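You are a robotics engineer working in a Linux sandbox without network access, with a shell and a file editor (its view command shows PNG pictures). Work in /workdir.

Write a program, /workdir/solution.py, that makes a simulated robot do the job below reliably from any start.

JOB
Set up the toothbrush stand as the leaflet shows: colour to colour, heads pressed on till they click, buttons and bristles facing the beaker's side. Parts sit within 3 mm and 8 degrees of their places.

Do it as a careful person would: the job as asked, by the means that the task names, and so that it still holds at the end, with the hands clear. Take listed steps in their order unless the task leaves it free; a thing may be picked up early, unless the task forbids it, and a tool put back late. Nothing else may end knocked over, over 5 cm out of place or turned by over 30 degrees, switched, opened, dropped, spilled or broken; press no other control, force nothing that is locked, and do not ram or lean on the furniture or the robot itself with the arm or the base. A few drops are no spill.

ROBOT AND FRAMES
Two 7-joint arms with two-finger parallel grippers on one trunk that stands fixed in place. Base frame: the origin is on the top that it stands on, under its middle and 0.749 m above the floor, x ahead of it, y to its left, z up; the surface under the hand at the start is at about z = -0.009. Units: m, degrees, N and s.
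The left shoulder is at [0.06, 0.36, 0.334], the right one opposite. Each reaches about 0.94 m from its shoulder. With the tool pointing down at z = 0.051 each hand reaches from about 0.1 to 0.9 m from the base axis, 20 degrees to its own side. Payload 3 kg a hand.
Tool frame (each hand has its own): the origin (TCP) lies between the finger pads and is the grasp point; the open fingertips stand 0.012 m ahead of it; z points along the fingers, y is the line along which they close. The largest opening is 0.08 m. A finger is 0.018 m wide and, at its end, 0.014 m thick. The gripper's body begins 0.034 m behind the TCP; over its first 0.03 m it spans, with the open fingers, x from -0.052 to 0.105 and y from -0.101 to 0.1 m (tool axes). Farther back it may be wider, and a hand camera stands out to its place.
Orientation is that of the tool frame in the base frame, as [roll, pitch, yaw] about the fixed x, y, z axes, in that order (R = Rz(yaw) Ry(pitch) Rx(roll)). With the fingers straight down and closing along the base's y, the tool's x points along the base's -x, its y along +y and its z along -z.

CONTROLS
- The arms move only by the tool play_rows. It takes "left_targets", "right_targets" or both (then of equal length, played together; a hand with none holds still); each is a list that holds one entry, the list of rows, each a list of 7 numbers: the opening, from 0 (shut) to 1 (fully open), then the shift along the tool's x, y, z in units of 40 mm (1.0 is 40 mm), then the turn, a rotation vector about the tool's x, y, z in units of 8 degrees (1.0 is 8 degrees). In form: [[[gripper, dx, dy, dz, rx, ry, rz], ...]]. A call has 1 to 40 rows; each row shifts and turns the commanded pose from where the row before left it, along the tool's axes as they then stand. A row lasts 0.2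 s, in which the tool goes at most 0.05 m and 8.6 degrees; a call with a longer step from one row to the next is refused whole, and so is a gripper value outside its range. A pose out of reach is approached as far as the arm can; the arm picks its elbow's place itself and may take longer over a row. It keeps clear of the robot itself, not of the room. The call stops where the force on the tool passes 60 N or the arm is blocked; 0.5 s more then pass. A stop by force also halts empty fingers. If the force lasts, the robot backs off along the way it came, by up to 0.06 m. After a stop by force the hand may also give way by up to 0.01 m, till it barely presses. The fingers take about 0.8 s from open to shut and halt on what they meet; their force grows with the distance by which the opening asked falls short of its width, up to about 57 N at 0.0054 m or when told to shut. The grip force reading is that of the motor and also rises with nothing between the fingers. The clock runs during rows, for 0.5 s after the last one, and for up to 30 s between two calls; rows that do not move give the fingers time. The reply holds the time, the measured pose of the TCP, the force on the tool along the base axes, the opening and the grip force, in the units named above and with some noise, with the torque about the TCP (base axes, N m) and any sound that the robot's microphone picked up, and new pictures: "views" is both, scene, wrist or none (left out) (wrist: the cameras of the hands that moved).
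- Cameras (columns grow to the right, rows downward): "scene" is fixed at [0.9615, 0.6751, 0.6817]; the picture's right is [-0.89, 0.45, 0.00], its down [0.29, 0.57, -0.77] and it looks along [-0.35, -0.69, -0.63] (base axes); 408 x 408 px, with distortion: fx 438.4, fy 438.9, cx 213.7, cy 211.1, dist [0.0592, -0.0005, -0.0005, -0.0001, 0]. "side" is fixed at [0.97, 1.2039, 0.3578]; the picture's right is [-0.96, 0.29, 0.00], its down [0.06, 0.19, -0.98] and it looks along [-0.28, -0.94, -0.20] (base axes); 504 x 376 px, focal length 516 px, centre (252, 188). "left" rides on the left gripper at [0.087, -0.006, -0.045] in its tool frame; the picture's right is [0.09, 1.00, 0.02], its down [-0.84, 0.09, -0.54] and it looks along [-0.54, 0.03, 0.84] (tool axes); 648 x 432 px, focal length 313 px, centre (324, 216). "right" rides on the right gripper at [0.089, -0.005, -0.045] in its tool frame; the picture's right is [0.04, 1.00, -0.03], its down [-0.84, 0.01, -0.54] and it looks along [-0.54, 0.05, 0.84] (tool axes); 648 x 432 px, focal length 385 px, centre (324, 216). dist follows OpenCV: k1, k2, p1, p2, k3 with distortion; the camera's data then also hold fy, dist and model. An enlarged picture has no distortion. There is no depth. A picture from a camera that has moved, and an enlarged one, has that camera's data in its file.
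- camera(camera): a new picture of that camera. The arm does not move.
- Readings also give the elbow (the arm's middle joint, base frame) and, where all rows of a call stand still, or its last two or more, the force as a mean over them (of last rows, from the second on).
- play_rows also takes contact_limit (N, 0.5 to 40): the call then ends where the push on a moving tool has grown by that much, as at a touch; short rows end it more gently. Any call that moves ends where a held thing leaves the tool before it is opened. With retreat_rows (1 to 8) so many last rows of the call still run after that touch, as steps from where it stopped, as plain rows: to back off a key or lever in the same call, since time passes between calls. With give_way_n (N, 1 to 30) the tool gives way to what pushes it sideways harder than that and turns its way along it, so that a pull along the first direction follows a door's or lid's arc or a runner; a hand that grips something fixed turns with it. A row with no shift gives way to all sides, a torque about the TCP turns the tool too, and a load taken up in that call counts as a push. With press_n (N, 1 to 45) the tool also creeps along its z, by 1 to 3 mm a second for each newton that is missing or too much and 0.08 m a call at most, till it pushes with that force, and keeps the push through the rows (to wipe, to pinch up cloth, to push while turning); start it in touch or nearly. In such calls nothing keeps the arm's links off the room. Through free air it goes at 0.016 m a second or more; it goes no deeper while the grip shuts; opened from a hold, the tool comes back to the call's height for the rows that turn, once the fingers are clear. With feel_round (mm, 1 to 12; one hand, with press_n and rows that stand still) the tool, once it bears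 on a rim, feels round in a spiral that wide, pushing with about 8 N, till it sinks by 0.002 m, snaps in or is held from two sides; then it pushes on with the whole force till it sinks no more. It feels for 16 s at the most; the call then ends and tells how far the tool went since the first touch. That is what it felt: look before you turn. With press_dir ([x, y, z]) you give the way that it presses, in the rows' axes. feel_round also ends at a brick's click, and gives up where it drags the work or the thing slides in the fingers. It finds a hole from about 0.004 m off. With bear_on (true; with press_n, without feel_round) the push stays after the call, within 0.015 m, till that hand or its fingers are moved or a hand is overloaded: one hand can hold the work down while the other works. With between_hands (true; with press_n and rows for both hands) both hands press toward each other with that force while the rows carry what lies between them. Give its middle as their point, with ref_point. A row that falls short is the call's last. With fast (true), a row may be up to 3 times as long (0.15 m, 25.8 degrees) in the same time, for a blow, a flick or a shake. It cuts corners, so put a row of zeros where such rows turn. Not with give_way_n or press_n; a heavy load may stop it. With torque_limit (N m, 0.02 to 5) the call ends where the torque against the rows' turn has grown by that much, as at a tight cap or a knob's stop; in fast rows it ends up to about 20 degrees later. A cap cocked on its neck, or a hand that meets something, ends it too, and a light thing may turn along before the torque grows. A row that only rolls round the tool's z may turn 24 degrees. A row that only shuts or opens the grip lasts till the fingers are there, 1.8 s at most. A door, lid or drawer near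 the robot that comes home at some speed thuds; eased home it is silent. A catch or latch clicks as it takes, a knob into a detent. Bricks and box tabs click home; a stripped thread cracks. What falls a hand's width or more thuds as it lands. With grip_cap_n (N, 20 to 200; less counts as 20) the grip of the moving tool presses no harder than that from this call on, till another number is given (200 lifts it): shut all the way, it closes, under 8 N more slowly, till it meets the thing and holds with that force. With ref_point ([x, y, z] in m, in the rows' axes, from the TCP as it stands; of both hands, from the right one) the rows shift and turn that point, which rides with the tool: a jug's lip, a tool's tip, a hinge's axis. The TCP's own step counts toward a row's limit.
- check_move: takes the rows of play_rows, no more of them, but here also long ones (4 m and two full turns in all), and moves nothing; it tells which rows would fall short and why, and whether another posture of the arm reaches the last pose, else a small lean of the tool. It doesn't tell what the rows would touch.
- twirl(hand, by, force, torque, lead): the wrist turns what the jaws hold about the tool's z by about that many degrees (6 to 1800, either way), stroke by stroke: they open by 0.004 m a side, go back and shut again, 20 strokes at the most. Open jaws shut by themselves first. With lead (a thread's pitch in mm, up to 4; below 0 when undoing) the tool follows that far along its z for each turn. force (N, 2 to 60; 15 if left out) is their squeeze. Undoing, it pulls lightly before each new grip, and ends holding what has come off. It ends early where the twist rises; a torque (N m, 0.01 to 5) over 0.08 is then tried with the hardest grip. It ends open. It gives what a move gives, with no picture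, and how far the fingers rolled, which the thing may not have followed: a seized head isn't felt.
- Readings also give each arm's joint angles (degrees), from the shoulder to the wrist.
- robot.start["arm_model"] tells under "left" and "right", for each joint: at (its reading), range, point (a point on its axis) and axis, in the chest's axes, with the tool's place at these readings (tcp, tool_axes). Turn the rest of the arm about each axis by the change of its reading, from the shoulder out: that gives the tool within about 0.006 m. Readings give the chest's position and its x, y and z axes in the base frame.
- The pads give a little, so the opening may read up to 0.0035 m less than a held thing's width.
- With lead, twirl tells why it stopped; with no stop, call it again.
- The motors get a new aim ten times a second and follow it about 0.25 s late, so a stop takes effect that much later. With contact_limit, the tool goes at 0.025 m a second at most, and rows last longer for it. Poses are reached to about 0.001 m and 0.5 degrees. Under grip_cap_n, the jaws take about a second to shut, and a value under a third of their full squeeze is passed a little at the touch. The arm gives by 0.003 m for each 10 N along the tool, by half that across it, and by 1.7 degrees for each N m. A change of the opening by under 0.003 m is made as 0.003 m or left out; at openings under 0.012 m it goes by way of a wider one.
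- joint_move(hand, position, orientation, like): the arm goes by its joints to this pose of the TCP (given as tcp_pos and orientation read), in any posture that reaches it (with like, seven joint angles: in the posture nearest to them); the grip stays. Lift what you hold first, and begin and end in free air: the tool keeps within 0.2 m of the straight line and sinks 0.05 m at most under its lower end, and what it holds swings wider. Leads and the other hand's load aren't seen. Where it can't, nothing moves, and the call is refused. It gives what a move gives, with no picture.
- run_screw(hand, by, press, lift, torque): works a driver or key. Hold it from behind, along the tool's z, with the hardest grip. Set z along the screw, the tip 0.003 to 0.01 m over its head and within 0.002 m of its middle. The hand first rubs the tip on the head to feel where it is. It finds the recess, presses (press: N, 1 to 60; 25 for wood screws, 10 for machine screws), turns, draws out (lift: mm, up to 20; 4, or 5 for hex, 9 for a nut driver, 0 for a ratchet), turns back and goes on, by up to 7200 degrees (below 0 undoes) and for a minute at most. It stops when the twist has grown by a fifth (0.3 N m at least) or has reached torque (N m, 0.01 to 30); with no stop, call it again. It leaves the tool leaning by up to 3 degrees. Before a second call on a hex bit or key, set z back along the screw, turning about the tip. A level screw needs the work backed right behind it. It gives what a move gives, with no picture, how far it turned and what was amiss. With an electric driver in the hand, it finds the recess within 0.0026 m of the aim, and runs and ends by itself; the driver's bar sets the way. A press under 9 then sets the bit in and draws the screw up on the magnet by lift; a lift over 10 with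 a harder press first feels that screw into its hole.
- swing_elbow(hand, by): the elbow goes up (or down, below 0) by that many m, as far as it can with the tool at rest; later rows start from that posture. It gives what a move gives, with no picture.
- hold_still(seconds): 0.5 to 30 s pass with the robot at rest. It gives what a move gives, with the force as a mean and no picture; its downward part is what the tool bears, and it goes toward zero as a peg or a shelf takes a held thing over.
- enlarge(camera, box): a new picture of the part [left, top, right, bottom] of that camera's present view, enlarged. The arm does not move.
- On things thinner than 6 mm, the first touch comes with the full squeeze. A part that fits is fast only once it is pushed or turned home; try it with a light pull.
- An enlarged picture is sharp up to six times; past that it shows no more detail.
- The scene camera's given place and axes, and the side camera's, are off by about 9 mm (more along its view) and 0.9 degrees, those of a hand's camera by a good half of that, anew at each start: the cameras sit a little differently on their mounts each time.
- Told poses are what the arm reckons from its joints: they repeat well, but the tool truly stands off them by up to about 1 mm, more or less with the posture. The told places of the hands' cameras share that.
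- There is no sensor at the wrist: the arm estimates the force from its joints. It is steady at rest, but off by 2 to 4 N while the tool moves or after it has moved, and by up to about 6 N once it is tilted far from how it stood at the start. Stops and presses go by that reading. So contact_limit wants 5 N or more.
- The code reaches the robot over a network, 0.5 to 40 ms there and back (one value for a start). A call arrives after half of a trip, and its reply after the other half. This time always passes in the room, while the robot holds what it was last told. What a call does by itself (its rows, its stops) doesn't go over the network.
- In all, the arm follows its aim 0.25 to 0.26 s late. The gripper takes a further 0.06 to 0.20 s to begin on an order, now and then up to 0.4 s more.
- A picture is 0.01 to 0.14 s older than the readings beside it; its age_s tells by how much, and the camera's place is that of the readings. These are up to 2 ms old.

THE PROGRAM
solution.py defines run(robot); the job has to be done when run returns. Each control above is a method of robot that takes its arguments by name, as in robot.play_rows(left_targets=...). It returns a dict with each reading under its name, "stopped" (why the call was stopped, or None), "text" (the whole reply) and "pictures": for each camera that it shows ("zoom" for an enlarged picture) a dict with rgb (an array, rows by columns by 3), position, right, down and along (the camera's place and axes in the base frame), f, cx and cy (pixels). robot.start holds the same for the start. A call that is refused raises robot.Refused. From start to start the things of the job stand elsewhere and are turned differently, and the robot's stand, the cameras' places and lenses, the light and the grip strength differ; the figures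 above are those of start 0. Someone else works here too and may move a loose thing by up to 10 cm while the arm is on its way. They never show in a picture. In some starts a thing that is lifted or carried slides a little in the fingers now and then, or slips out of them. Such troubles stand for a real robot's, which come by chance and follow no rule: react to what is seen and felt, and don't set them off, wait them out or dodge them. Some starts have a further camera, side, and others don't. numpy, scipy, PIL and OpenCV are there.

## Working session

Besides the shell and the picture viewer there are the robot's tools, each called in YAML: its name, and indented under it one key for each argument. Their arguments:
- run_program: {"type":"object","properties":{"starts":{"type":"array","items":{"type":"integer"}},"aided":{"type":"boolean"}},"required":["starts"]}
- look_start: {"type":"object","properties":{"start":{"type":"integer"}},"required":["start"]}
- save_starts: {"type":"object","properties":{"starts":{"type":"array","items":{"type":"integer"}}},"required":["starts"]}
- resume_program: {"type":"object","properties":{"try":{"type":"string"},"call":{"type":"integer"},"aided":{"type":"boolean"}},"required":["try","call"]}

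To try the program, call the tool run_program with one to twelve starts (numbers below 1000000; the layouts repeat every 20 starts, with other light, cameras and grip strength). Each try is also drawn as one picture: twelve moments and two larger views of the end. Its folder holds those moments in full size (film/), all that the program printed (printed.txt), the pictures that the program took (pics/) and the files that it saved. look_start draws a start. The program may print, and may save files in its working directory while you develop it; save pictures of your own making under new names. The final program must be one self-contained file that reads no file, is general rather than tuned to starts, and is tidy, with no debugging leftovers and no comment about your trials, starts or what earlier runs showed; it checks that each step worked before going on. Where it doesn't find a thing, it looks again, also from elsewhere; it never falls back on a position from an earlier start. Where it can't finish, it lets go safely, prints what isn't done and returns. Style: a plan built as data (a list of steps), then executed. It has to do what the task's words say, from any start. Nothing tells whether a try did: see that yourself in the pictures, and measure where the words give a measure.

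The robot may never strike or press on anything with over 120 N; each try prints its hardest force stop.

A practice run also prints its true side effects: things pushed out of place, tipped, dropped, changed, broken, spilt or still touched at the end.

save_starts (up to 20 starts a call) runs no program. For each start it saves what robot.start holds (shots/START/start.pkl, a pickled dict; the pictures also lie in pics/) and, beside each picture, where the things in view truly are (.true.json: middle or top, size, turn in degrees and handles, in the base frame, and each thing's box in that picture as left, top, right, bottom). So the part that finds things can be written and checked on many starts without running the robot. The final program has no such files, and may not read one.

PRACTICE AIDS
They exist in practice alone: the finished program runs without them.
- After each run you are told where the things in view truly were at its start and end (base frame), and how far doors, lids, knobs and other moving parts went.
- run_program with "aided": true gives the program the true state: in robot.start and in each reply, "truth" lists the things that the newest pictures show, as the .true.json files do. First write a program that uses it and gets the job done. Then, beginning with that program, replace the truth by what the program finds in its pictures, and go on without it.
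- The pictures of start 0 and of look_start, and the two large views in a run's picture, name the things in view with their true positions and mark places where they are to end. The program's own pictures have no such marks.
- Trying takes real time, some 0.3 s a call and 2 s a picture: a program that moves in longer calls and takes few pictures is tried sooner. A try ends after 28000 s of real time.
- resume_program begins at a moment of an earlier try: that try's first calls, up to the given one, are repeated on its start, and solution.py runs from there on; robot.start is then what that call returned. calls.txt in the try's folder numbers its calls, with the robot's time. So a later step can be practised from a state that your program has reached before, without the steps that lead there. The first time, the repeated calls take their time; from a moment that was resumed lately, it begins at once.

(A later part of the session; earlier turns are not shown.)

run_program:
  starts: [120,121,122,123,124,125,126,127]
  aided: true

```text
start 120: the program ran to its end; ended at 649 s after 442 calls; force stops 0; side effects: none; picture: runs/026_start120/film.png
truly, at the start (base frame, m): toothbrush stand middle [0.537, -0.003, 0.006], turned 92.0 degrees; toothbrush handle middle [0.537, -0.341, 0.074], turned -21.0 degrees; marker ring middle [0.622, 0.267, 0.0], turned 173.0 degrees; toothbrush handle middle [0.545, -0.243, 0.074], turned -22.0 degrees; marker ring middle [0.702, 0.29, -0.004], turned -178.0 degrees; toothbrush handle middle [0.48, -0.233, 0.074], turned 146.0 degrees; marker ring middle [0.661, 0.319, 0.0], turned -179.0 degrees; toothbrush handle middle [0.482, -0.283, 0.074], turned -124.0 degrees; marker ring middle [0.594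, 0.403, -0.004], turned -95.0 degrees; rinsing beaker middle [0.636, -0.293, 0.035], turned 137.0 degrees; travel toothpaste middle [0.476, 0.279, 0.062], turned 25.0 degrees; brush head middle [0.533, 0.21, 0.033], turned 98.0 degrees; brush head middle [0.565, 0.231, 0.033], turned 114.0 degrees; brush head middle [0.567, 0.283, 0.033], turned 62.0 degrees; brush head middle [0.557, 0.321, 0.033], turned 101.0 degrees; brush head tray middle [0.555, 0.262, -0.001], turned 87.0 degrees
truly, at the end (base frame, m): toothbrush stand middle [0.537, -0.003, 0.006], turned 92.0 degrees; toothbrush handle middle [0.499, -0.099, 0.078], turned 92.0 degrees; marker ring middle [0.499, -0.098, 0.131], turned 166.0 degrees; toothbrush handle middle [0.496, -0.036, 0.078], turned 92.0 degrees; marker ring middle [0.496, -0.036, 0.131], turned 140.0 degrees; toothbrush handle middle [0.494, 0.026, 0.078], turned 94.0 degrees; marker ring middle [0.494, 0.025, 0.131], turned 156.0 degrees; toothbrush handle middle [0.491, 0.088, 0.078], turned 93.0 degrees; marker ring middle [0.492, 0.088, 0.131], turned -141.0 degrees; rinsing beaker middle [0.573, -0.064, 0.049], turned 168.0 degrees; travel toothpaste middle [0.567, 0.059, 0.07], turned -87.0 degrees; brush head middle [0.501, -0.099, 0.173], turned 94.0 degrees; brush head middle [0.497, -0.036, 0.173], turned 93.0 degrees; brush head middle [0.493, 0.088, 0.173], turned 92.0 degrees; brush head middle [0.496, 0.026, 0.173], turned 91.0 degrees
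Setback: dropped.
Setback: dropped.
The toothbrush stand is set up.

start 121: the program ran to its end; ended at 774 s after 519 calls; force stops 0; side effects: none; picture: runs/026_start121/film.png
truly, at the start (base frame, m): toothbrush stand middle [0.518, -0.068, 0.009], turned 87.0 degrees; toothbrush handle middle [0.498, -0.315, 0.074], turned -157.0 degrees; marker ring middle [0.704, 0.097, -0.001], turned -83.0 degrees; toothbrush handle middle [0.549, -0.43, 0.074], turned 137.0 degrees; marker ring middle [0.563, 0.159, 0.003], turned 21.0 degrees; toothbrush handle middle [0.465, -0.453, 0.074], turned -15.0 degrees; marker ring middle [0.468, 0.282, 0.003], turned -127.0 degrees; toothbrush handle middle [0.451, -0.31, 0.074], turned 161.0 degrees; marker ring middle [0.592, 0.197, 0.003], turned -165.0 degrees; rinsing beaker middle [0.617, -0.322, 0.037], turned 80.0 degrees; travel toothpaste middle [0.436, 0.156, 0.062], turned -34.0 degrees; brush head middle [0.505, 0.089, 0.034], turned 31.0 degrees; brush head middle [0.514, 0.163, 0.034], turned 119.0 degrees; brush head middle [0.544, 0.193, 0.034], turned 50.0 degrees; brush head middle [0.51, 0.268, 0.034], turned 109.0 degrees; handle tray middle [0.543, -0.373, 0.0], turned 98.0 degrees
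truly, at the end (base frame, m): toothbrush stand middle [0.518, -0.068, 0.009], turned 87.0 degrees; toothbrush handle middle [0.473, -0.155, 0.078], turned 89.0 degrees; marker ring middle [0.473, -0.155, 0.129], turned -114.0 degrees; toothbrush handle middle [0.475, -0.096, 0.078], turned 88.0 degrees; marker ring middle [0.475, -0.096, 0.129], turned -11.0 degrees; toothbrush handle middle [0.479, -0.037, 0.078], turned 87.0 degrees; marker ring middle [0.479, -0.037, 0.129], turned 142.0 degrees; toothbrush handle middle [0.481, 0.023, 0.078], turned 88.0 degrees; marker ring middle [0.48, 0.023, 0.129], turned 173.0 degrees; rinsing beaker middle [0.546, -0.129, 0.05], turned 106.0 degrees; travel toothpaste middle [0.552, -0.011, 0.071], turned 89.0 degrees; brush head middle [0.476, -0.096, 0.169], turned 88.0 degrees; brush head middle [0.475, -0.155, 0.169], turned 87.0 degrees; brush head middle [0.48, -0.037, 0.169], turned 87.0 degrees; brush head middle [0.483, 0.023, 0.169], turned 87.0 degrees
Setback: dropped.
Setback: dropped.
Setback: something is in the way of the tube.
Setback: something is in the way of the tube.
The toothbrush stand is set up.

start 122: the program ran to its end; ended at 1234 s after 886 calls; force stops 0; side effects: none; picture: runs/026_start122/film.png
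truly, at the start (base frame, m): toothbrush stand middle [0.57, 0.012, 0.007], turned 96.0 degrees; toothbrush handle middle [0.617, -0.335, 0.075], turned 8.0 degrees; marker ring middle [0.437, 0.308, 0.0], turned 41.0 degrees; toothbrush handle middle [0.575, -0.252, 0.075], turned 71.0 degrees; marker ring middle [0.647, 0.424, -0.003], turned 84.0 degrees; toothbrush handle middle [0.524, -0.233, 0.075], turned -164.0 degrees; marker ring middle [0.579, 0.261, 0.0], turned -113.0 degrees; toothbrush handle middle [0.528, -0.386, 0.075], turned 161.0 degrees; marker ring middle [0.549, 0.353, 0.0], turned 142.0 degrees; rinsing beaker middle [0.689, -0.241, 0.036], turned -64.0 degrees; travel toothpaste middle [0.435, 0.202, 0.063], turned -146.0 degrees; brush head middle [0.534, 0.212, 0.033], turned 121.0 degrees; brush head middle [0.532, 0.248, 0.033], turned 125.0 degrees; brush head middle [0.502, 0.293, 0.033], turned 85.0 degrees; brush head middle [0.492, 0.335, 0.033], turned 137.0 degrees; brush head tray middle [0.522, 0.265, -0.001], turned 98.0 degrees
truly, at the end (base frame, m): toothbrush stand middle [0.57, 0.012, 0.007], turned 96.0 degrees; toothbrush handle middle [0.537, -0.087, 0.08], turned 94.0 degrees; marker ring middle [0.537, -0.087, 0.133], turned 6.0 degrees; toothbrush handle middle [0.53, -0.024, 0.08], turned 97.0 degrees; marker ring middle [0.53, -0.025, 0.133], turned 21.0 degrees; toothbrush handle middle [0.523, 0.038, 0.08], turned 96.0 degrees; marker ring middle [0.523, 0.038, 0.133], turned -157.0 degrees; toothbrush handle middle [0.517, 0.101, 0.08], turned 96.0 degrees; marker ring middle [0.517, 0.101, 0.133], turned 87.0 degrees; rinsing beaker middle [0.689, -0.241, 0.036], turned -64.0 degrees; travel toothpaste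 middle [0.364, 0.138, 0.003], turned 106.0 degrees; brush head middle [0.508, 0.212, 0.003], turned 121.0 degrees; brush head middle [0.515, 0.238, 0.004], turned 111.0 degrees; brush head middle [0.539, -0.087, 0.176], turned 96.0 degrees; brush head middle [0.471, 0.3, 0.004], turned 150.0 degrees; brush head tray middle [0.535, 0.281, -0.001], turned 94.0 degrees
Setback: the ring (yellow) is not where it was.
Setback: there is no way to take the head (teal).
Setback: something is in the way of the head (orange).
Setback: there is no room to take the head (teal).
Setback: something is in the way of the head (teal).
Setback: something is in the way of the head (teal).
Setback: there is no room to take the head (teal).
Setback: there is no room to take the head (teal).
Setback: the head (teal) is not where it was.
Setback: something is in the way of the head (teal).
Setback: something is in the way of the head (teal).
Setback: there is no way to take the head (orange).
Setback: there is no room to take the head (orange).
Setback: there is no room to take the head (orange).
Setback: something is in the way of the head (orange).
Setback: something is in the way of the head (orange).
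Setback: something is in the way of the head (orange).
Setback: something is in the way of the head (orange).
Setback: there is no room to take the head (orange).
Setback: there is no room to take the head (orange).
Setback: something is in the way of the head (orange).
Setback: something is in the way of the head (orange).
Setback: there is no way to take the head (orange).
Setback: there is no room to take the head (purple).
Setback: something is in the way of the head (purple).
Setback: something is in the way of the head (purple).
Setback: there is no way to take the head (purple).
Setback: something is in the way of the head (purple).
Setback: there is no room to take the head (purple).
Setback: there is no room to take the head (purple).
Setback: something is in the way of the head (purple).

start 123: the program ran to its end; ended at 1190 s after 812 calls; force stops 0; side effects: none; picture: runs/026_start123/film.png
truly, at the start (base frame, m): toothbrush stand middle [0.517, -0.116, 0.005], turned 120.0 degrees; toothbrush handle middle [0.564, -0.448, 0.069], turned 144.0 degrees; marker ring middle [0.45, 0.299, -0.004], turned 51.0 degrees; toothbrush handle middle [0.531, -0.353, 0.069], turned 150.0 degrees; marker ring middle [0.417, 0.246, 0.0], turned 40.0 degrees; toothbrush handle middle [0.496, -0.461, 0.069], turned 143.0 degrees; marker ring middle [0.578, 0.304, -0.004], turned -89.0 degrees; toothbrush handle middle [0.475, -0.347, 0.069], turned 44.0 degrees; marker ring middle [0.648, 0.175, 0.0], turned -43.0 degrees; rinsing beaker middle [0.643, -0.359, 0.033], turned -151.0 degrees; travel toothpaste middle [0.568, 0.096, 0.058], turned 27.0 degrees; brush head middle [0.516, 0.097, 0.031], turned 80.0 degrees; brush head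 middle [0.496, 0.118, 0.031], turned 136.0 degrees; brush head middle [0.495, 0.17, 0.031], turned 76.0 degrees; brush head middle [0.507, 0.225, 0.031], turned 67.0 degrees; brush head tray middle [0.522, 0.153, 0.0], turned 83.0 degrees
truly, at the end (base frame, m): toothbrush stand middle [0.452, -0.124, 0.005], turned 120.0 degrees; toothbrush handle middle [0.462, -0.221, 0.074], turned 119.0 degrees; marker ring middle [0.463, -0.221, 0.123], turned 11.0 degrees; toothbrush handle middle [0.432, -0.17, 0.074], turned 121.0 degrees; marker ring middle [0.419, 0.246, 0.0], turned 40.0 degrees; toothbrush handle middle [0.403, -0.12, 0.074], turned 121.0 degrees; marker ring middle [0.403, -0.12, 0.123], turned -132.0 degrees; toothbrush handle middle [0.373, -0.069, 0.074], turned 119.0 degrees; marker ring middle [0.374, -0.069, 0.123], turned -72.0 degrees; rinsing beaker middle [0.509, -0.16, 0.045], turned -119.0 degrees; travel toothpaste middle [0.501, 0.167, 0.006], turned 53.0 degrees; brush head middle [0.404, -0.119, 0.163], turned 126.0 degrees; brush head middle [0.464, -0.221, 0.163], turned 120.0 degrees; brush head middle [0.375, -0.069, 0.163], turned 120.0 degrees; brush head middle [0.522, 0.238, 0.004], turned 163.0 degrees; brush head tray middle [0.523, 0.154, 0.0], turned 83.0 degrees
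Setback: the stand's top is not felt where it was seen.
Setback: a part is out of place.
Setback: there is no way to take the ring (orange).
Setback: there is no way to take the ring (orange).
Setback: there is no way to take the ring (orange).
Setback: there is no way to take the ring (orange).
Setback: there is no way to take the ring (orange).
Setback: there is no way to take the ring (orange).
Setback: there is no way to take the ring (orange).
Setback: there is no way to take the ring (orange).
Setback: there is no way to take the ring (orange).
Setback: there is no way to take the ring (orange).
Setback: there is no way to take the ring (orange).
Setback: there is no way to take the ring (orange).
Setback: dropped.
Setback: the head (purple) is not where it was.
Setback: something is in the way of the tube.
Setback: there is no room to take the head (yellow).
Setback: there is no way to take the head (yellow).
Setback: the head (yellow) has shifted in the fingers.
Setback: there is no room to take the head (yellow).
Setback: there is no way to take the head (yellow).
Setback: there is no room to take the head (yellow).
Setback: the head (yellow) has shifted in the fingers.
Setback: there is no way to take the head (yellow).
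Setback: there is no room to take the head (yellow).
Setback: there is no room to take the tube.
Setback: something is in the way of the tube.

start 124: the program ran to its end; ended at 882 s after 588 calls; force stops 0; side effects: brush head3 was dropped, not set down; picture: runs/026_start124/film.png
truly, at the start (base frame, m): toothbrush stand middle [0.41, -0.018, 0.012], turned 91.0 degrees; toothbrush handle middle [0.367, -0.261, 0.078], turned -98.0 degrees; marker ring middle [0.611, 0.388, 0.002], turned 124.0 degrees; toothbrush handle middle [0.443, -0.241, 0.078], turned -74.0 degrees; marker ring middle [0.622, 0.29, 0.002], turned 7.0 degrees; toothbrush handle middle [0.435, -0.38, 0.078], turned -155.0 degrees; marker ring middle [0.382, 0.21, 0.006], turned -136.0 degrees; toothbrush handle middle [0.377, -0.354, 0.078], turned -46.0 degrees; marker ring middle [0.411, 0.294, 0.006], turned -122.0 degrees; rinsing beaker middle [0.488, -0.317, 0.041], turned -140.0 degrees; travel toothpaste middle [0.387, 0.392, 0.062], turned -78.0 degrees; brush head middle [0.466, 0.182, 0.038], turned 94.0 degrees; brush head middle [0.481, 0.229, 0.038], turned 139.0 degrees; brush head middle [0.471, 0.281, 0.038], turned 70.0 degrees; brush head middle [0.475, 0.335, 0.038], turned 163.0 degrees; brush head tray middle [0.478, 0.244, 0.006], turned 91.0 degrees
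truly, at the end (base frame, m): toothbrush stand middle [0.41, -0.018, 0.012], turned 91.0 degrees; toothbrush handle middle [0.369, -0.109, 0.083], turned 91.0 degrees; marker ring middle [0.37, -0.109, 0.134], turned 71.0 degrees; toothbrush handle middle [0.369, -0.048, 0.083], turned 91.0 degrees; marker ring middle [0.369, -0.049, 0.134], turned -36.0 degrees; toothbrush handle middle [0.368, 0.013, 0.083], turned 92.0 degrees; marker ring middle [0.368, 0.013, 0.134], turned 154.0 degrees; toothbrush handle middle [0.367, 0.072, 0.083], turned 90.0 degrees; marker ring middle [0.367, 0.072, 0.134], turned 122.0 degrees; rinsing beaker middle [0.443, -0.078, 0.053], turned -95.0 degrees; travel toothpaste middle [0.441, 0.043, 0.075], turned -89.0 degrees; brush head middle [0.371, -0.109, 0.175], turned 91.0 degrees; brush head middle [0.37, -0.048, 0.175], turned 91.0 degrees; brush head middle [0.37, 0.013, 0.175], turned 92.0 degrees; brush head middle [0.445, 0.366, 0.005], turned 97.0 degrees
Setback: dropped.
Setback: dropped.
Setback: the head (yellow) is not found.
Setback: the head (yellow) is not found.
Setback: the head (yellow) is not found.
Not done: fit head yellow

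start 125: the program ran to its end; ended at 1067 s after 712 calls; force stops 2, the hardest at 70 N; side effects: brush head3 is still touched; picture: runs/026_start125/film.png
truly, at the start (base frame, m): toothbrush stand middle [0.521, 0.111, 0.012], turned 93.0 degrees; toothbrush handle middle [0.469, -0.172, 0.075], turned 85.0 degrees; marker ring middle [0.42, 0.359, 0.007], turned -24.0 degrees; toothbrush handle middle [0.521, -0.178, 0.075], turned -40.0 degrees; marker ring middle [0.638, 0.345, 0.003], turned 5.0 degrees; toothbrush handle middle [0.441, -0.254, 0.075], turned 115.0 degrees; marker ring middle [0.623, 0.516, 0.003], turned 160.0 degrees; toothbrush handle middle [0.546, -0.232, 0.075], turned -95.0 degrees; marker ring middle [0.396, 0.468, 0.007], turned -66.0 degrees; rinsing beaker middle [0.622, -0.202, 0.039], turned -40.0 degrees; travel toothpaste middle [0.526, 0.46, 0.064], turned 44.0 degrees; brush head middle [0.463, 0.288, 0.037], turned 13.0 degrees; brush head middle [0.479, 0.334, 0.037], turned 132.0 degrees; brush head middle [0.478, 0.413, 0.037], turned 75.0 degrees; brush head middle [0.453, 0.448, 0.037], turned 89.0 degrees; brush head tray middle [0.479, 0.375, 0.006], turned 85.0 degrees
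truly, at the end (base frame, m): toothbrush stand middle [0.521, 0.111, 0.012], turned 93.0 degrees; toothbrush handle middle [0.485, 0.022, 0.079], turned 92.0 degrees; marker ring middle [0.485, 0.022, 0.128], turned 89.0 degrees; toothbrush handle middle [0.482, 0.08, 0.079], turned 93.0 degrees; marker ring middle [0.483, 0.08, 0.128], turned -34.0 degrees; toothbrush handle middle [0.48, 0.138, 0.079], turned 94.0 degrees; marker ring middle [0.48, 0.138, 0.128], turned 119.0 degrees; toothbrush handle middle [0.477, 0.195, 0.079], turned 93.0 degrees; marker ring middle [0.477, 0.195, 0.128], turned -107.0 degrees; rinsing beaker middle [0.555, -0.505, 0.024], turned -4.0 degrees; travel toothpaste middle [0.526, 0.46, 0.064], turned 44.0 degrees; brush head middle [0.484, 0.08, 0.167], turned 91.0 degrees; brush head middle [0.487, 0.022, 0.167], turned 93.0 degrees; brush head middle [0.482, 0.138, 0.167], turned 93.0 degrees; brush head middle [0.433, 0.377, 0.343], turned 47.0 degrees; hand towel middle [0.366, -0.802, 0.407], its own corners [[0.346, -0.636, 0.264], [0.37, -0.961, 0.264], [0.389, -0.969, 0.266], [0.358, -0.648, 0.266]], 9% lying open
Setback: the left arm stopped in row 5 (left hand): the held thing left the tool; the commanded pose is now the measured one.
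Setback: dropped.
Setback: the head (orange) does not sit right.
Setback: the head (yellow) has shifted in the fingers.
Setback: the head (yellow) is not found.
Setback: the head (yellow) is not found.
Setback: the head (yellow) is not found.
Setback: dropped.

start 126: the program ran to its end; ended at 688 s after 480 calls; force stops 0; side effects: none; picture: runs/026_start126/film.png
truly, at the start (base frame, m): toothbrush stand middle [0.511, -0.038, 0.005], turned 88.0 degrees; toothbrush handle middle [0.527, -0.311, 0.071], turned 101.0 degrees; marker ring middle [0.516, 0.245, -0.001], turned 1.0 degrees; toothbrush handle middle [0.5, -0.393, 0.071], turned 6.0 degrees; marker ring middle [0.621, 0.332, -0.005], turned -146.0 degrees; toothbrush handle middle [0.455, -0.272, 0.071], turned -139.0 degrees; marker ring middle [0.72, 0.273, -0.005], turned -108.0 degrees; toothbrush handle middle [0.425, -0.383, 0.071], turned -148.0 degrees; marker ring middle [0.454, 0.188, -0.001], turned 97.0 degrees; rinsing beaker middle [0.595, -0.408, 0.033], turned -174.0 degrees; travel toothpaste middle [0.458, 0.351, 0.055], turned 101.0 degrees; brush head middle [0.544, 0.142, 0.03], turned 101.0 degrees; brush head middle [0.541, 0.19, 0.03], turned 114.0 degrees; brush head middle [0.574, 0.21, 0.03], turned 64.0 degrees; brush head middle [0.57, 0.261, 0.03], turned 108.0 degrees; brush head tray middle [0.563, 0.206, -0.002], turned 86.0 degrees
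truly, at the end (base frame, m): toothbrush stand middle [0.454, -0.046, 0.005], turned 88.0 degrees; toothbrush handle middle [0.409, -0.135, 0.075], turned 87.0 degrees; marker ring middle [0.409, -0.135, 0.126], turned -42.0 degrees; toothbrush handle middle [0.412, -0.074, 0.075], turned 87.0 degrees; marker ring middle [0.412, -0.074, 0.126], turned 167.0 degrees; toothbrush handle middle [0.414, -0.015, 0.075], turned 87.0 degrees; marker ring middle [0.415, -0.015, 0.126], turned -173.0 degrees; toothbrush handle middle [0.417, 0.045, 0.075], turned 88.0 degrees; marker ring middle [0.416, 0.045, 0.126], turned 77.0 degrees; rinsing beaker middle [0.484, -0.108, 0.046], turned 178.0 degrees; travel toothpaste middle [0.488, 0.012, 0.067], turned 89.0 degrees; brush head middle [0.41, -0.136, 0.167], turned 87.0 degrees; brush head middle [0.413, -0.074, 0.167], turned 88.0 degrees; brush head middle [0.418, 0.045, 0.167], turned 87.0 degrees; brush head middle [0.416, -0.015, 0.167], turned 87.0 degrees
Setback: the stand's top is not felt where it was seen.
Setback: dropped.
Setback: dropped.
The toothbrush stand is set up.

start 127: the program ran to its end; ended at 647 s after 472 calls; force stops 0; side effects: none; picture: runs/026_start127/film.png
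truly, at the start (base frame, m): toothbrush stand middle [0.513, -0.072, 0.006], turned 80.0 degrees; toothbrush handle middle [0.464, -0.304, 0.069], turned 96.0 degrees; marker ring middle [0.482, 0.179, 0.001], turned 144.0 degrees; toothbrush handle middle [0.527, -0.412, 0.069], turned 71.0 degrees; marker ring middle [0.425, 0.241, 0.001], turned 130.0 degrees; toothbrush handle middle [0.534, -0.309, 0.069], turned 111.0 degrees; marker ring middle [0.518, 0.35, -0.004], turned -16.0 degrees; toothbrush handle middle [0.456, -0.406, 0.069], turned 81.0 degrees; marker ring middle [0.726, 0.332, -0.004], turned -139.0 degrees; rinsing beaker middle [0.592, -0.298, 0.037], turned -3.0 degrees; travel toothpaste middle [0.568, 0.152, 0.058], turned -57.0 degrees; brush head middle [0.511, 0.134, 0.031], turned 41.0 degrees; brush head middle [0.525, 0.189, 0.031], turned 92.0 degrees; brush head middle [0.514, 0.243, 0.031], turned 65.0 degrees; brush head middle [0.557, 0.249, 0.031], turned 91.0 degrees; handle tray middle [0.54, -0.361, -0.002], turned 86.0 degrees
truly, at the end (base frame, m): toothbrush stand middle [0.513, -0.072, 0.006], turned 80.0 degrees; toothbrush handle middle [0.46, -0.15, 0.073], turned 80.0 degrees; marker ring middle [0.46, -0.15, 0.122], turned 166.0 degrees; toothbrush handle middle [0.469, -0.094, 0.073], turned 81.0 degrees; marker ring middle [0.469, -0.094, 0.122], turned 105.0 degrees; toothbrush handle middle [0.479, -0.037, 0.073], turned 80.0 degrees; marker ring middle [0.479, -0.037, 0.122], turned -65.0 degrees; toothbrush handle middle [0.488, 0.019, 0.073], turned 80.0 degrees; marker ring middle [0.489, 0.019, 0.122], turned -179.0 degrees; rinsing beaker middle [0.533, -0.133, 0.045], turned 2.0 degrees; travel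 toothpaste middle [0.552, -0.021, 0.065], turned -99.0 degrees; brush head middle [0.471, -0.094, 0.161], turned 80.0 degrees; brush head middle [0.48, -0.037, 0.161], turned 81.0 degrees; brush head middle [0.461, -0.15, 0.161], turned 80.0 degrees; brush head middle [0.49, 0.019, 0.161], turned 80.0 degrees
Setback: dropped.
Setback: dropped.
The toothbrush stand is set up.
```

```bash
cd /workdir; for d in runs/026_*; do echo == $d; grep -h "SETBACK\|JUDGE\|END\|Error\|aside\|60 N" $d/log.txt | grep -v "SETBACK dropped" | sed 's/  */ /g' | cut -c1-110 | awk 'NR<=12||/JUDGE|END/'; done
```

```text
== runs/026_start120
[132 p37] SETBACK forced drop handle (purple) [ 479.8 -232.6 25.2]
[396 p73] SETBACK forced drop tube [519.7 176. 104.6]
[439 p82] JUDGE [2.6 2. ] []
[439 p82] END cpu 35 rss 378 []
== runs/026_start121
[211 p51] SETBACK forced drop ring (orange) [563.3 158.8 29.4]
[390 p75] SETBACK forced drop tube [434.4 155.3 249.2]
[408 p80] setting aside tube False
[416 p81] SETBACK something is in the way of the tube
[434 p88] setting aside tube False
[442 p89] SETBACK something is in the way of the tube
[459 p96] setting aside tube False
[516 p107] JUDGE [1.8 2. ] ['ring (orange) [-0.5 -0.5 -0.2] y0 t180']
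[516 p107] END cpu 52 rss 379 []
== runs/026_start122
[235 p56] SETBACK the ring (yellow) is not where it was
[287 p71] SETBACK there is no way to take the head (teal)
[307 p71] setting aside head (orange) True
[324 p74] SETBACK something is in the way of the head (orange)
[328 p74] setting aside head (teal) True
[331 p75] SETBACK there is no room to take the head (teal)
[335 p75] setting aside head (teal) True
[343 p76] SETBACK something is in the way of the head (teal)
[351 p76] setting aside head (teal) True
[359 p77] SETBACK something is in the way of the head (teal)
[383 p86] setting aside head (teal) True
[386 p87] SETBACK there is no room to take the head (teal)
[884 p191] ABORT END
[884 p191] JUDGE [249. 84.] ['head (orange) [ 7.1 -63.5 0.2] y0 t0', 'head (purple) [ 13.6 -125.8 0.2] y0 t0',
[884 p191] END cpu 166 rss 377 ['head (teal)', 'head (orange)', 'head (purple)', 'head (yellow)', 'beaker', 't
== runs/026_start123
[27 p7] SETBACK the stand's top is not felt where it was seen
[193 p52] SETBACK a part is out of place
[271 p66] SETBACK there is no way to take the ring (orange)
[285 p71] SETBACK there is no way to take the ring (orange)
[298 p76] SETBACK there is no way to take the ring (orange)
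[311 p81] SETBACK there is no way to take the ring (orange)
[324 p86] SETBACK there is no way to take the ring (orange)
[337 p91] SETBACK there is no way to take the ring (orange)
[350 p96] SETBACK there is no way to take the ring (orange)
[363 p101] SETBACK there is no way to take the ring (orange)
[376 p106] SETBACK there is no way to take the ring (orange)
[389 p111] SETBACK there is no way to take the ring (orange)
[810 p191] ABORT END
[810 p191] JUDGE [433.2 83. ] ['ring (orange) [ -12.7 415.4 -122.4] y0 t0', 'head (orange) [-29. 49.7 0.6] y6 
[810 p191] END cpu 99 rss 380 ['ring (orange)', 'head (orange)', 'tube']
== runs/026_start124
[228 p54] SETBACK forced drop ring (yellow) [410.8 293.4 32.2]
[343 p69] SETBACK forced drop head (yellow) [474.8 333.2 32. ]
[415 p96] SETBACK the head (yellow) is not found
[475 p120] SETBACK the head (yellow) is not found
[534 p143] SETBACK the head (yellow) is not found
[585 p151] JUDGE [58.6 1. ] ['ring (yellow) [0.1 0.5 0.4] y0 t180', 'head (yellow) [ 1.5 -58.6 0.1] y1 t0']
[585 p151] END cpu 86 rss 378 ['head (yellow)']
== runs/026_start125
[119 p34] SETBACK the left arm stopped in row 5 (left hand): the held thing left the tool; the commanded pose 
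[128 p35] stopped stopped in row 1 (left hand): the force on the tool passed its limit at 60 N (the readings a
[271 p60] SETBACK forced drop ring (yellow) [432.5 354.2 192.7]
[363 p73] SETBACK the head (orange) does not sit right
[416 p79] SETBACK the head (yellow) has shifted in the fingers
[485 p105] SETBACK the head (yellow) is not found
[549 p133] SETBACK the head (yellow) is not found
[614 p162] SETBACK the head (yellow) is not found
[643 p163] SETBACK forced drop beaker [ 604.3 -137.7 231.8]
[710 p191] ABORT END
[710 p191] JUDGE [560.8 90. ] ['head (yellow) [ 3.7 -57.2 -0.4] y0 t0', 'beaker [ 1.3 -560.1 -28. ] y0 t90', '
[710 p191] END cpu 111 rss 381 ['head (yellow)', 'beaker', 'tube']
== runs/026_start126
[27 p7] SETBACK the stand's top is not felt where it was seen
[125 p38] SETBACK forced drop handle (teal) [ 527.7 -312.5 24.7]
[400 p77] SETBACK forced drop beaker [ 594.8 -407.5 243.7]
[477 p95] JUDGE [1.6 1. ] []
[477 p95] END cpu 37 rss 377 []
== runs/026_start127
[253 p57] SETBACK forced drop head (teal) [555.6 248.6 186.1]
[389 p72] SETBACK forced drop beaker [ 592.3 -291.8 30.4]
[469 p84] JUDGE [1.4 1. ] []
[469 p84] END cpu 34 rss 380 []
```

```bash
cd /workdir && ls && wc -l src/*.py && cat build.sh sm.sh lg.sh && cat src/00_head.py src/10_shapes.py src/15_body.py
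```

```text
build.sh
dev
last.sh
lay.py
lg.sh
mont.py
pics
runs
shots
sm.sh
solution.py
src
start0
v
vl.py
    88 src/00_head.py
   193 src/10_shapes.py
    14 src/15_body.py
   203 src/20_vision.py
   115 src/30_search.py
   349 src/35_scene.py
   182 src/40_hand.py
   219 src/50_plan.py
   569 src/60_job.py
  1932 total
cd /workdir; cat src/*.py dev/harness.py $1 > solution.py; python3 -m pyflakes solution.py 2>/dev/null; python3 -c "import ast;ast.parse(open('solution.py').read())"
# summary of runs: sh sm.sh 014
for d in runs/$1_start*; do echo "== $d"; grep -h "SETBACK\|TRUTH\|JUDGE\|END\|Error\|resync\|detour\|unwind\|aside\|stopped\|lost\|thud" $d/log.txt | sed 's/toothbrush //;s/marker //;s/brush //;s/  */ /g' | cut -c1-${3:-150} | awk -v n=${2:-14} 'NR<=n||/JUDGE|END/'; done
f () 
{ 
    awk -v a=$2 -v b=$3 '{n=substr($1,2)+0; if($1!~/^\[/)n=p; p=n} n>=a&&n<=b' runs/$1/log.txt | sed 's/  */ /g' | cut -c1-140
}
f "$@"
"""Sets up the toothbrush stand: handles, marker rings, brush heads, beaker and toothpaste."""
import copy
import itertools
from collections import Counter, namedtuple
from contextlib import suppress

import cv2
import numpy as np
from scipy.optimize import least_squares
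from scipy.spatial import cKDTree
from scipy.spatial.transform import Rotation

MM = 0.001
UP = np.array([0.0, 0.0, 1.0])


class Setback(Exception):
    """A step did not go as planned."""


# ---------------------------------------------------------------- geometry

def unit(v):
    v = np.asarray(v, float)
    return v / np.maximum(np.linalg.norm(v, axis=-1, keepdims=True), 1e-12)


def wrap(angle, period=360.0):
    return (angle + period / 2) % period - period / 2


def heading(v):
    return np.degrees(np.arctan2(v[1], v[0]))


def angle_between(a, b):
    return np.degrees(np.arccos(np.clip(unit(a) @ unit(b), -1, 1)))


def frame(origin=(0, 0, 0), axes=np.eye(3)):
    pose = np.eye(4)
    pose[:3, :3], pose[:3, 3] = axes, origin
    return pose


def shift(x=0.0, y=0.0, z=0.0):
    return frame((x, y, z))


def turn(x=0.0, y=0.0, z=0.0):
    """The turn by a rotation vector in degrees."""
    return frame(axes=cv2.Rodrigues(np.radians([x, y, z], dtype=float))[0])


def turn_of(pose):
    return Rotation.from_matrix(pose[:3, :3]).as_rotvec(degrees=True)


def turns_between(poses, other):
    """By how many degrees each of some poses is turned against another."""
    return np.degrees(np.arccos(np.clip(((poses[..., :3, :3] * other[:3, :3]).sum((-2, -1)) - 1) / 2, -1, 1)))


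def upright(pose):
    return shift(*pose[:3, 3]) @ turn(z=heading(pose[:3, 0]))


def nudge(six):
    return shift(*six[:3]) @ turn(*six[3:6])


def carry(pose, points):
    return np.asarray(points) @ pose[:3, :3].T + pose[:3, 3]


def sized(factor):
    return np.diag([factor, factor, factor, 1.0])


def distance(a, b):
    return np.linalg.norm(np.subtract(a, b), axis=-1)


def ramp(x, low, high):
    return np.clip((x - low) / (high - low), 0, 1)


inverse = np.linalg.inv


# ---------------------------------------------------------------- shapes
# All shapes are in mm at their nominal size: z runs up from the foot, x is the way a part faces.

COLOURS = ("teal", "orange", "purple", "yellow")


class Loft:
    """A solid of oval sections (z, half depth, half width, drawn as an edge?), listed round its skin."""

    def __init__(self, sections, place=np.eye(4), bore=None):
        self.z, self.a, self.b, self.sharp = np.array(sections, float).T
        self.place, self.bore = place, bore
        self.outer = slice(0, int(np.argmax(self.z)) + 1)

    def point(self, i, t, angle):
        z, a, b = (v[i] + t * (v[i + 1] - v[i]) for v in (self.z, self.a, self.b))
        return np.stack(np.broadcast_arrays(a * np.cos(angle), b * np.sin(angle), z), -1)

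    def facing(self, i, t, angle, eye):
        """The cosine between the skin's normal and the way to the eye."""
        here = self.point(i, t, angle)
        normal = np.cross(self.point(i, t, angle + 1e-4) - here, self.point(i, t + 1e-4, angle) - here)
        return (unit(normal * 1e8) * unit(eye - here)).sum(-1)

    def holds(self, points):
        x, y, z = np.moveaxis(carry(inverse(self.place), points), -1, 0)
        a, b = (np.interp(z, self.z[self.outer], v[self.outer], 1e-6, 1e-6) + 1e-6 for v in (self.a, self.b))
        inside = (x / a) ** 2 + (y / b) ** 2 < 0.94
        if self.bore:
            inside &= (z < self.bore[0]) | (np.hypot(x, y) > a - self.bore[1])
        return inside

    def edges(self, eye, pitch):
        """Points and directions of the outline and the sharp rims as seen from the eye."""
        eye = carry(inverse(self.place), eye)
        points, ahead = [], []
        sweep = np.linspace(0, 2 * np.pi, 145)
        last = len(self.z) - 1
        for i in range(last):
            count = int(abs(self.z[i + 1] - self.z[i]) / pitch + 0.5)
            if count == 0 or self.z[i + 1] < self.z[i]:
                continue
            t = (np.arange(count) + 0.5) / count
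            face = self.facing(i, t[:, None], sweep, eye)
            row, col = np.nonzero(face[:, 1:] * face[:, :-1] < 0)
            angle = sweep[col] + sweep[1] * face[row, col] / (face[row, col] - face[row, col + 1])
            points.append(self.point(i, t[row], angle))
            ahead.append(self.point(i, t[row] + 0.01, angle))
        for i in np.flatnonzero(self.sharp):
            angle = np.linspace(0, 2 * np.pi, max(16, int(np.pi * (self.a[i] + self.b[i]) / pitch)), False)
            sides = [(j, t) for j, t in ((i - 1, 1.0), (i, 0.0)) if 0 <= j < last]
            angle = angle[np.max([self.facing(j, t, angle, eye) for j, t in sides], 0) > 0]
            points.append(self.point(*sides[0], angle))
            ahead.append(self.point(*sides[0], angle + 0.01))
        points, ahead = (carry(self.place, np.concatenate(v)) for v in (points, ahead))
        return points, unit(ahead - points)

    def skin(self, pitch):
        found = []
        for i in range(len(self.z) - 1):
            length = np.hypot(self.z[i + 1] - self.z[i], self.b[i + 1] - self.b[i])
            for t in np.linspace(0, 1, int(length / pitch) + 1, False):
                radius = self.b[i] + t * (self.b[i + 1] - self.b[i])
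                count = 4 * int(1.6 * radius / pitch + 1.5)
                found.append(self.point(i, t, np.linspace(0, 2 * np.pi, count, False)))
        return carry(self.place, np.concatenate(found))


class Shape:
    """Solids, and lines printed on them (each a pair: points in order, their normals)."""

    def __init__(self, lofts, lines=(), pitch=2.0):
        self.lofts, self.lines, self.pitch = lofts, lines, pitch
        if lofts:
            self.skin = np.concatenate([loft.skin(4.0) for loft in lofts])
            self.height = self.skin[:, 2].max()

    def edges(self, eye):
        found = [loft.edges(eye, self.pitch) for loft in self.lofts]
        for points, normals in self.lines:
            seen = (unit(eye - points) * normals).sum(-1) > 0.12
            found.append((points[seen], unit(np.gradient(points, axis=0))[seen]))
        points, ways = (np.concatenate(v) for v in zip(*found))
        if self.lofts:
            steps = np.geomspace(0.7, self.height * 1.1 + 15, 36)
            rays = points[:, None] + unit(eye - points)[:, None] * steps[:, None]
            hidden = np.any([loft.holds(rays).any(1) for loft in self.lofts], 0)
            points, ways = points[~hidden], ways[~hidden]
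        return points, ways


def oval(x, y, a, b):
    angle = np.linspace(0, 2 * np.pi, int(1.2 * (a + b)), False)
    return np.stack([x + a * np.cos(angle), y + b * np.sin(angle), 0 * angle], -1), UP


def straight(start, end):
    return np.linspace(start, end, int(np.linalg.norm(np.subtract(end, start)) / 5)), UP


def sides(half_x, half_y, corner):
    """The four sides of a rectangle, short of its corners."""
    x, y = half_x - corner, half_y - corner
    return ([straight((s * half_x, -y, 0), (s * half_x, y, 0)) for s in (-1, 1)]
            + [straight((-x, s * half_y, 0), (x, s * half_y, 0)) for s in (-1, 1)])


def border(half_x, half_y, z=0.0, count=6, extent=0.85):
    """Points along the sides of a rectangle."""
    along = np.linspace(-extent, extent, count)
    return np.array([(s * half_x, t * half_y, z) for s in (-1, 1) for t in along]
                    + [(t * half_x, s * half_y, z) for s in (-1, 1) for t in along])


def circle(radius, z, count=8):
    angle = np.linspace(0, 2 * np.pi, count, False)
    return np.stack([radius * np.cos(angle), radius * np.sin(angle), 0 * angle + z], -1)


def grid(xs, ys, zs):
    return np.array(list(itertools.product(xs, ys, zs)), float)


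# The stand's frame lies in the middle of its top face, with x toward the beaker's side.
STAND_HALF = (68.0, 120.0)
STAND_HEIGHT = 28.0
STAND_TINT = (1.05, 1.0, 0.88)
SOCKETS = [(-40.0, y) for y in (-87.0, -29.0, 29.0, 87.0)]
WELLS = {"beaker": (30.0, -58.0, 27.6), "tube": (30.0, 58.0, 16.6)}
DEPTHS = {"handle": 19.8, "beaker": 11.3, "tube": 16.0}
STATIONS = {"ring": 118.0, "head": 127.3}
STAND = Shape([], [oval(x, y, 19.3, 21.3) for x, y in SOCKETS]
              + [oval(x, y, r, r) for x, y, r in WELLS.values()] + sides(*STAND_HALF, 16))

# A tray's frame lies in the middle of its rim, the leaflet's in the middle of its lower edge.
TRAY_HALF = (125.0, 100.0)
TRAY_RIM, TRAY_FLOOR = 9.5 * MM, 3.7 * MM
TRAY = Shape([], sides(*TRAY_HALF, 20))
TRAY_LEDGES = np.concatenate([border(125 - d, 100 - d, z, 80, 0.97) for d, z in ((0, 0), (2.2, 2), (4.3, 0), (5, -3))]
                             + [circle(2.5, z, 4) + (4.5, y, 0) for y in (-67, -22, 22, 67) for z in (-2, 2, 6)])
LEAFLET = Shape([], [straight((0, -205, 0), (0, 205, 0))] + [straight((0, y, 0), (-260, y, 0)) for y in (-210, 210)])
LEAFLET_SLOPE = 65.0


def printed(loft, z, angle):
    z, angle = np.broadcast_arrays(np.asarray(z, float), np.radians(angle))
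    a, b = (np.interp(z, loft.z, v) for v in (loft.a, loft.b))
    return (np.stack([a * np.cos(angle), b * np.sin(angle), z], -1),
            unit(np.stack([b * np.cos(angle), a * np.sin(angle), 0 * z], -1)))


def handle_shape():
    body = Loft([(0, 0, 0, 0), (0, 11.6, 13.2, 1), (6, 12.1, 13.8, 0), (62, 12.1, 13.8, 0), (85, 12, 13.6, 0),
                 (105, 10.8, 12.3, 0), (118, 9.3, 10.8, 1), (118, 5.5, 5.5, 1), (126, 5.5, 5.5, 1),
                 (127, 4.3, 4.3, 0), (127, 2.35, 2.35, 1), (146, 2.35, 2.35, 1), (147, 1.5, 1.5, 1), (147, 0, 0, 0)])
    panel = [printed(body, np.linspace(26.3, 98.2, 48), side) for side in (-34.8, 34.8)]
    panel += [printed(body, z, np.linspace(-34.8, 34.8, 10)) for z in (26.3, 98.2)]
    return Shape([body], panel, 1.5)


SHAPES = {
    "handle": handle_shape(),
    "ring": Shape([Loft([(0, 5.9, 5.9, 0), (0, 10, 10, 1), (0.5, 10.3, 10.3, 0), (8.5, 10.3, 10.3, 0),
                         (9, 10, 10, 1), (9, 6.7, 6.7, 1), (8, 5.9, 5.9, 1), (0, 5.9, 5.9, 0)], bore=(0, 4.3))],
                  pitch=1.0),
    "head": Shape([Loft([(0, 0, 0, 0), (0, 7.5, 7.5, 1), (22.4, 7.1, 7.1, 0), (40, 3.9, 3.9, 0), (58, 3.3, 3.3, 0)]),
                   Loft([(-3.5, 0, 0, 0), (-3.5, 5, 5, 1), (-1.3, 6.8, 6.8, 1), (3.2, 6.8, 6.8, 1),
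                         (3.2, 6.2, 6.2, 0), (10.6, 6.2, 6.2, 1), (10.6, 0, 0, 0)], shift(z=63.2) @ turn(y=90))],
                  pitch=1.0),
    "beaker": Shape([Loft([(0, 0, 0, 0), (0, 25.8, 25.8, 1), (75, 28.1, 28.1, 1), (75, 25.4, 25.4, 1),
                           (4, 23.3, 23.3, 0), (4, 0, 0, 0)], bore=(4, 2.6))]),
    "tube": Shape([Loft([(0, 0, 0, 0), (0, 14.7, 14.7, 1), (21.1, 14.7, 14.7, 1), (50, 12.7, 16.8, 0),
                         (80, 8.1, 19, 0), (117, 1.3, 21.8, 0), (124, 1.3, 22, 1), (124, 0, 0, 0)])]),
}

# What each part looks like: a paint ("own" is its colour), its weight, and points that show it from most sides.
LOOKS = {
    "handle": [("own", 1.0, grid([0], [0], [8, 18, 104, 112])), ("own", 0.4, grid([0], [-10, 10], [40, 60, 80])),
               ("own", -0.3, grid([0], [-24, 24], [30, 90])), ("own", -0.3, grid([0], [0], [-20, 142])),
               ("white", 0.2, [(0, 0, 124)])],
    "ring": [("own", 1.3, circle(8.2, 6)), ("own", -1.0, circle(18, 6)), ("hole", 0.2, [(0, 0, 8)])],
    "head": [("bristle", 0.9, grid([7], [-3, 3], [62, 66])), ("bristle", -0.4, [(-2, 0, 64), (0, 0, 40)]),
             ("white", 0.5, grid([0], [0], [8, 18, 28, 40, 66])), ("white", -0.4, circle(17, 22, 4))],
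    "beaker": [("ridge", 1.3, circle(26.8, 75, 16)), ("ridge", -0.5, circle(19, 75)), ("ridge", -0.5, circle(35, 75))],
    "tube": [("red", 0.8, grid([-8, 8], [-8, 8], [10])), ("white", 0.2, grid([0], [0], [60, 85, 110])),
             ("white", 0.4, grid([0], [-18, 18], [112, 121])), ("white", -0.4, grid([0], [-30, 30], [70, 118]))],
}
LYING_HEAD = [("slim", 0.7, grid([0], [0], [12, 28, 44, 64])), ("slim", 0.4, grid([0], [-4.5, 4.5], [4, 16])),
              ("slim", -0.5, grid([0], [-8, 8], [44, 52])), ("slim", -0.5, [(0, -14, 12), (0, 14, 12), (0, 0, -7), (0, 0, 78)])]
# How high a part's axis is when the part lies on its side.
LYING = {"handle": 12.1, "ring": 10.3, "head": 7.4, "beaker": 27.0, "tube": 14.7}


def hand_boxes(opening):
    """The low and high corners of boxes round the hand, in the tool's frame. The first six are its fingers."""
    h = opening / 2 / MM
    finger = np.array([[(-9.2, h, -5), (9.2, h + 14.5, 12.5)], [(-10, h + 7, -13), (10, h + 20, -5)],
                       [(-10.5, h + 10, -37), (10.5, h + 26.5, -13)]])
    body = [[(-20, -101, -45), (20, 101, -35)], [(-30, -104, -150), (30, 104, -45)], [(-53, -18, -80), (-26, 18, -38)],
            [(75, -22, -78), (112, 22, -38)], [(25, -14, -102), (85, 14, -62)], [(-50, -50, -280), (50, 50, -100)]]
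    return MM * np.concatenate([finger, np.sort(finger * (1, -1, 1), 1), body])


def corners_of(box):
    return grid(*np.transpose(box))
```

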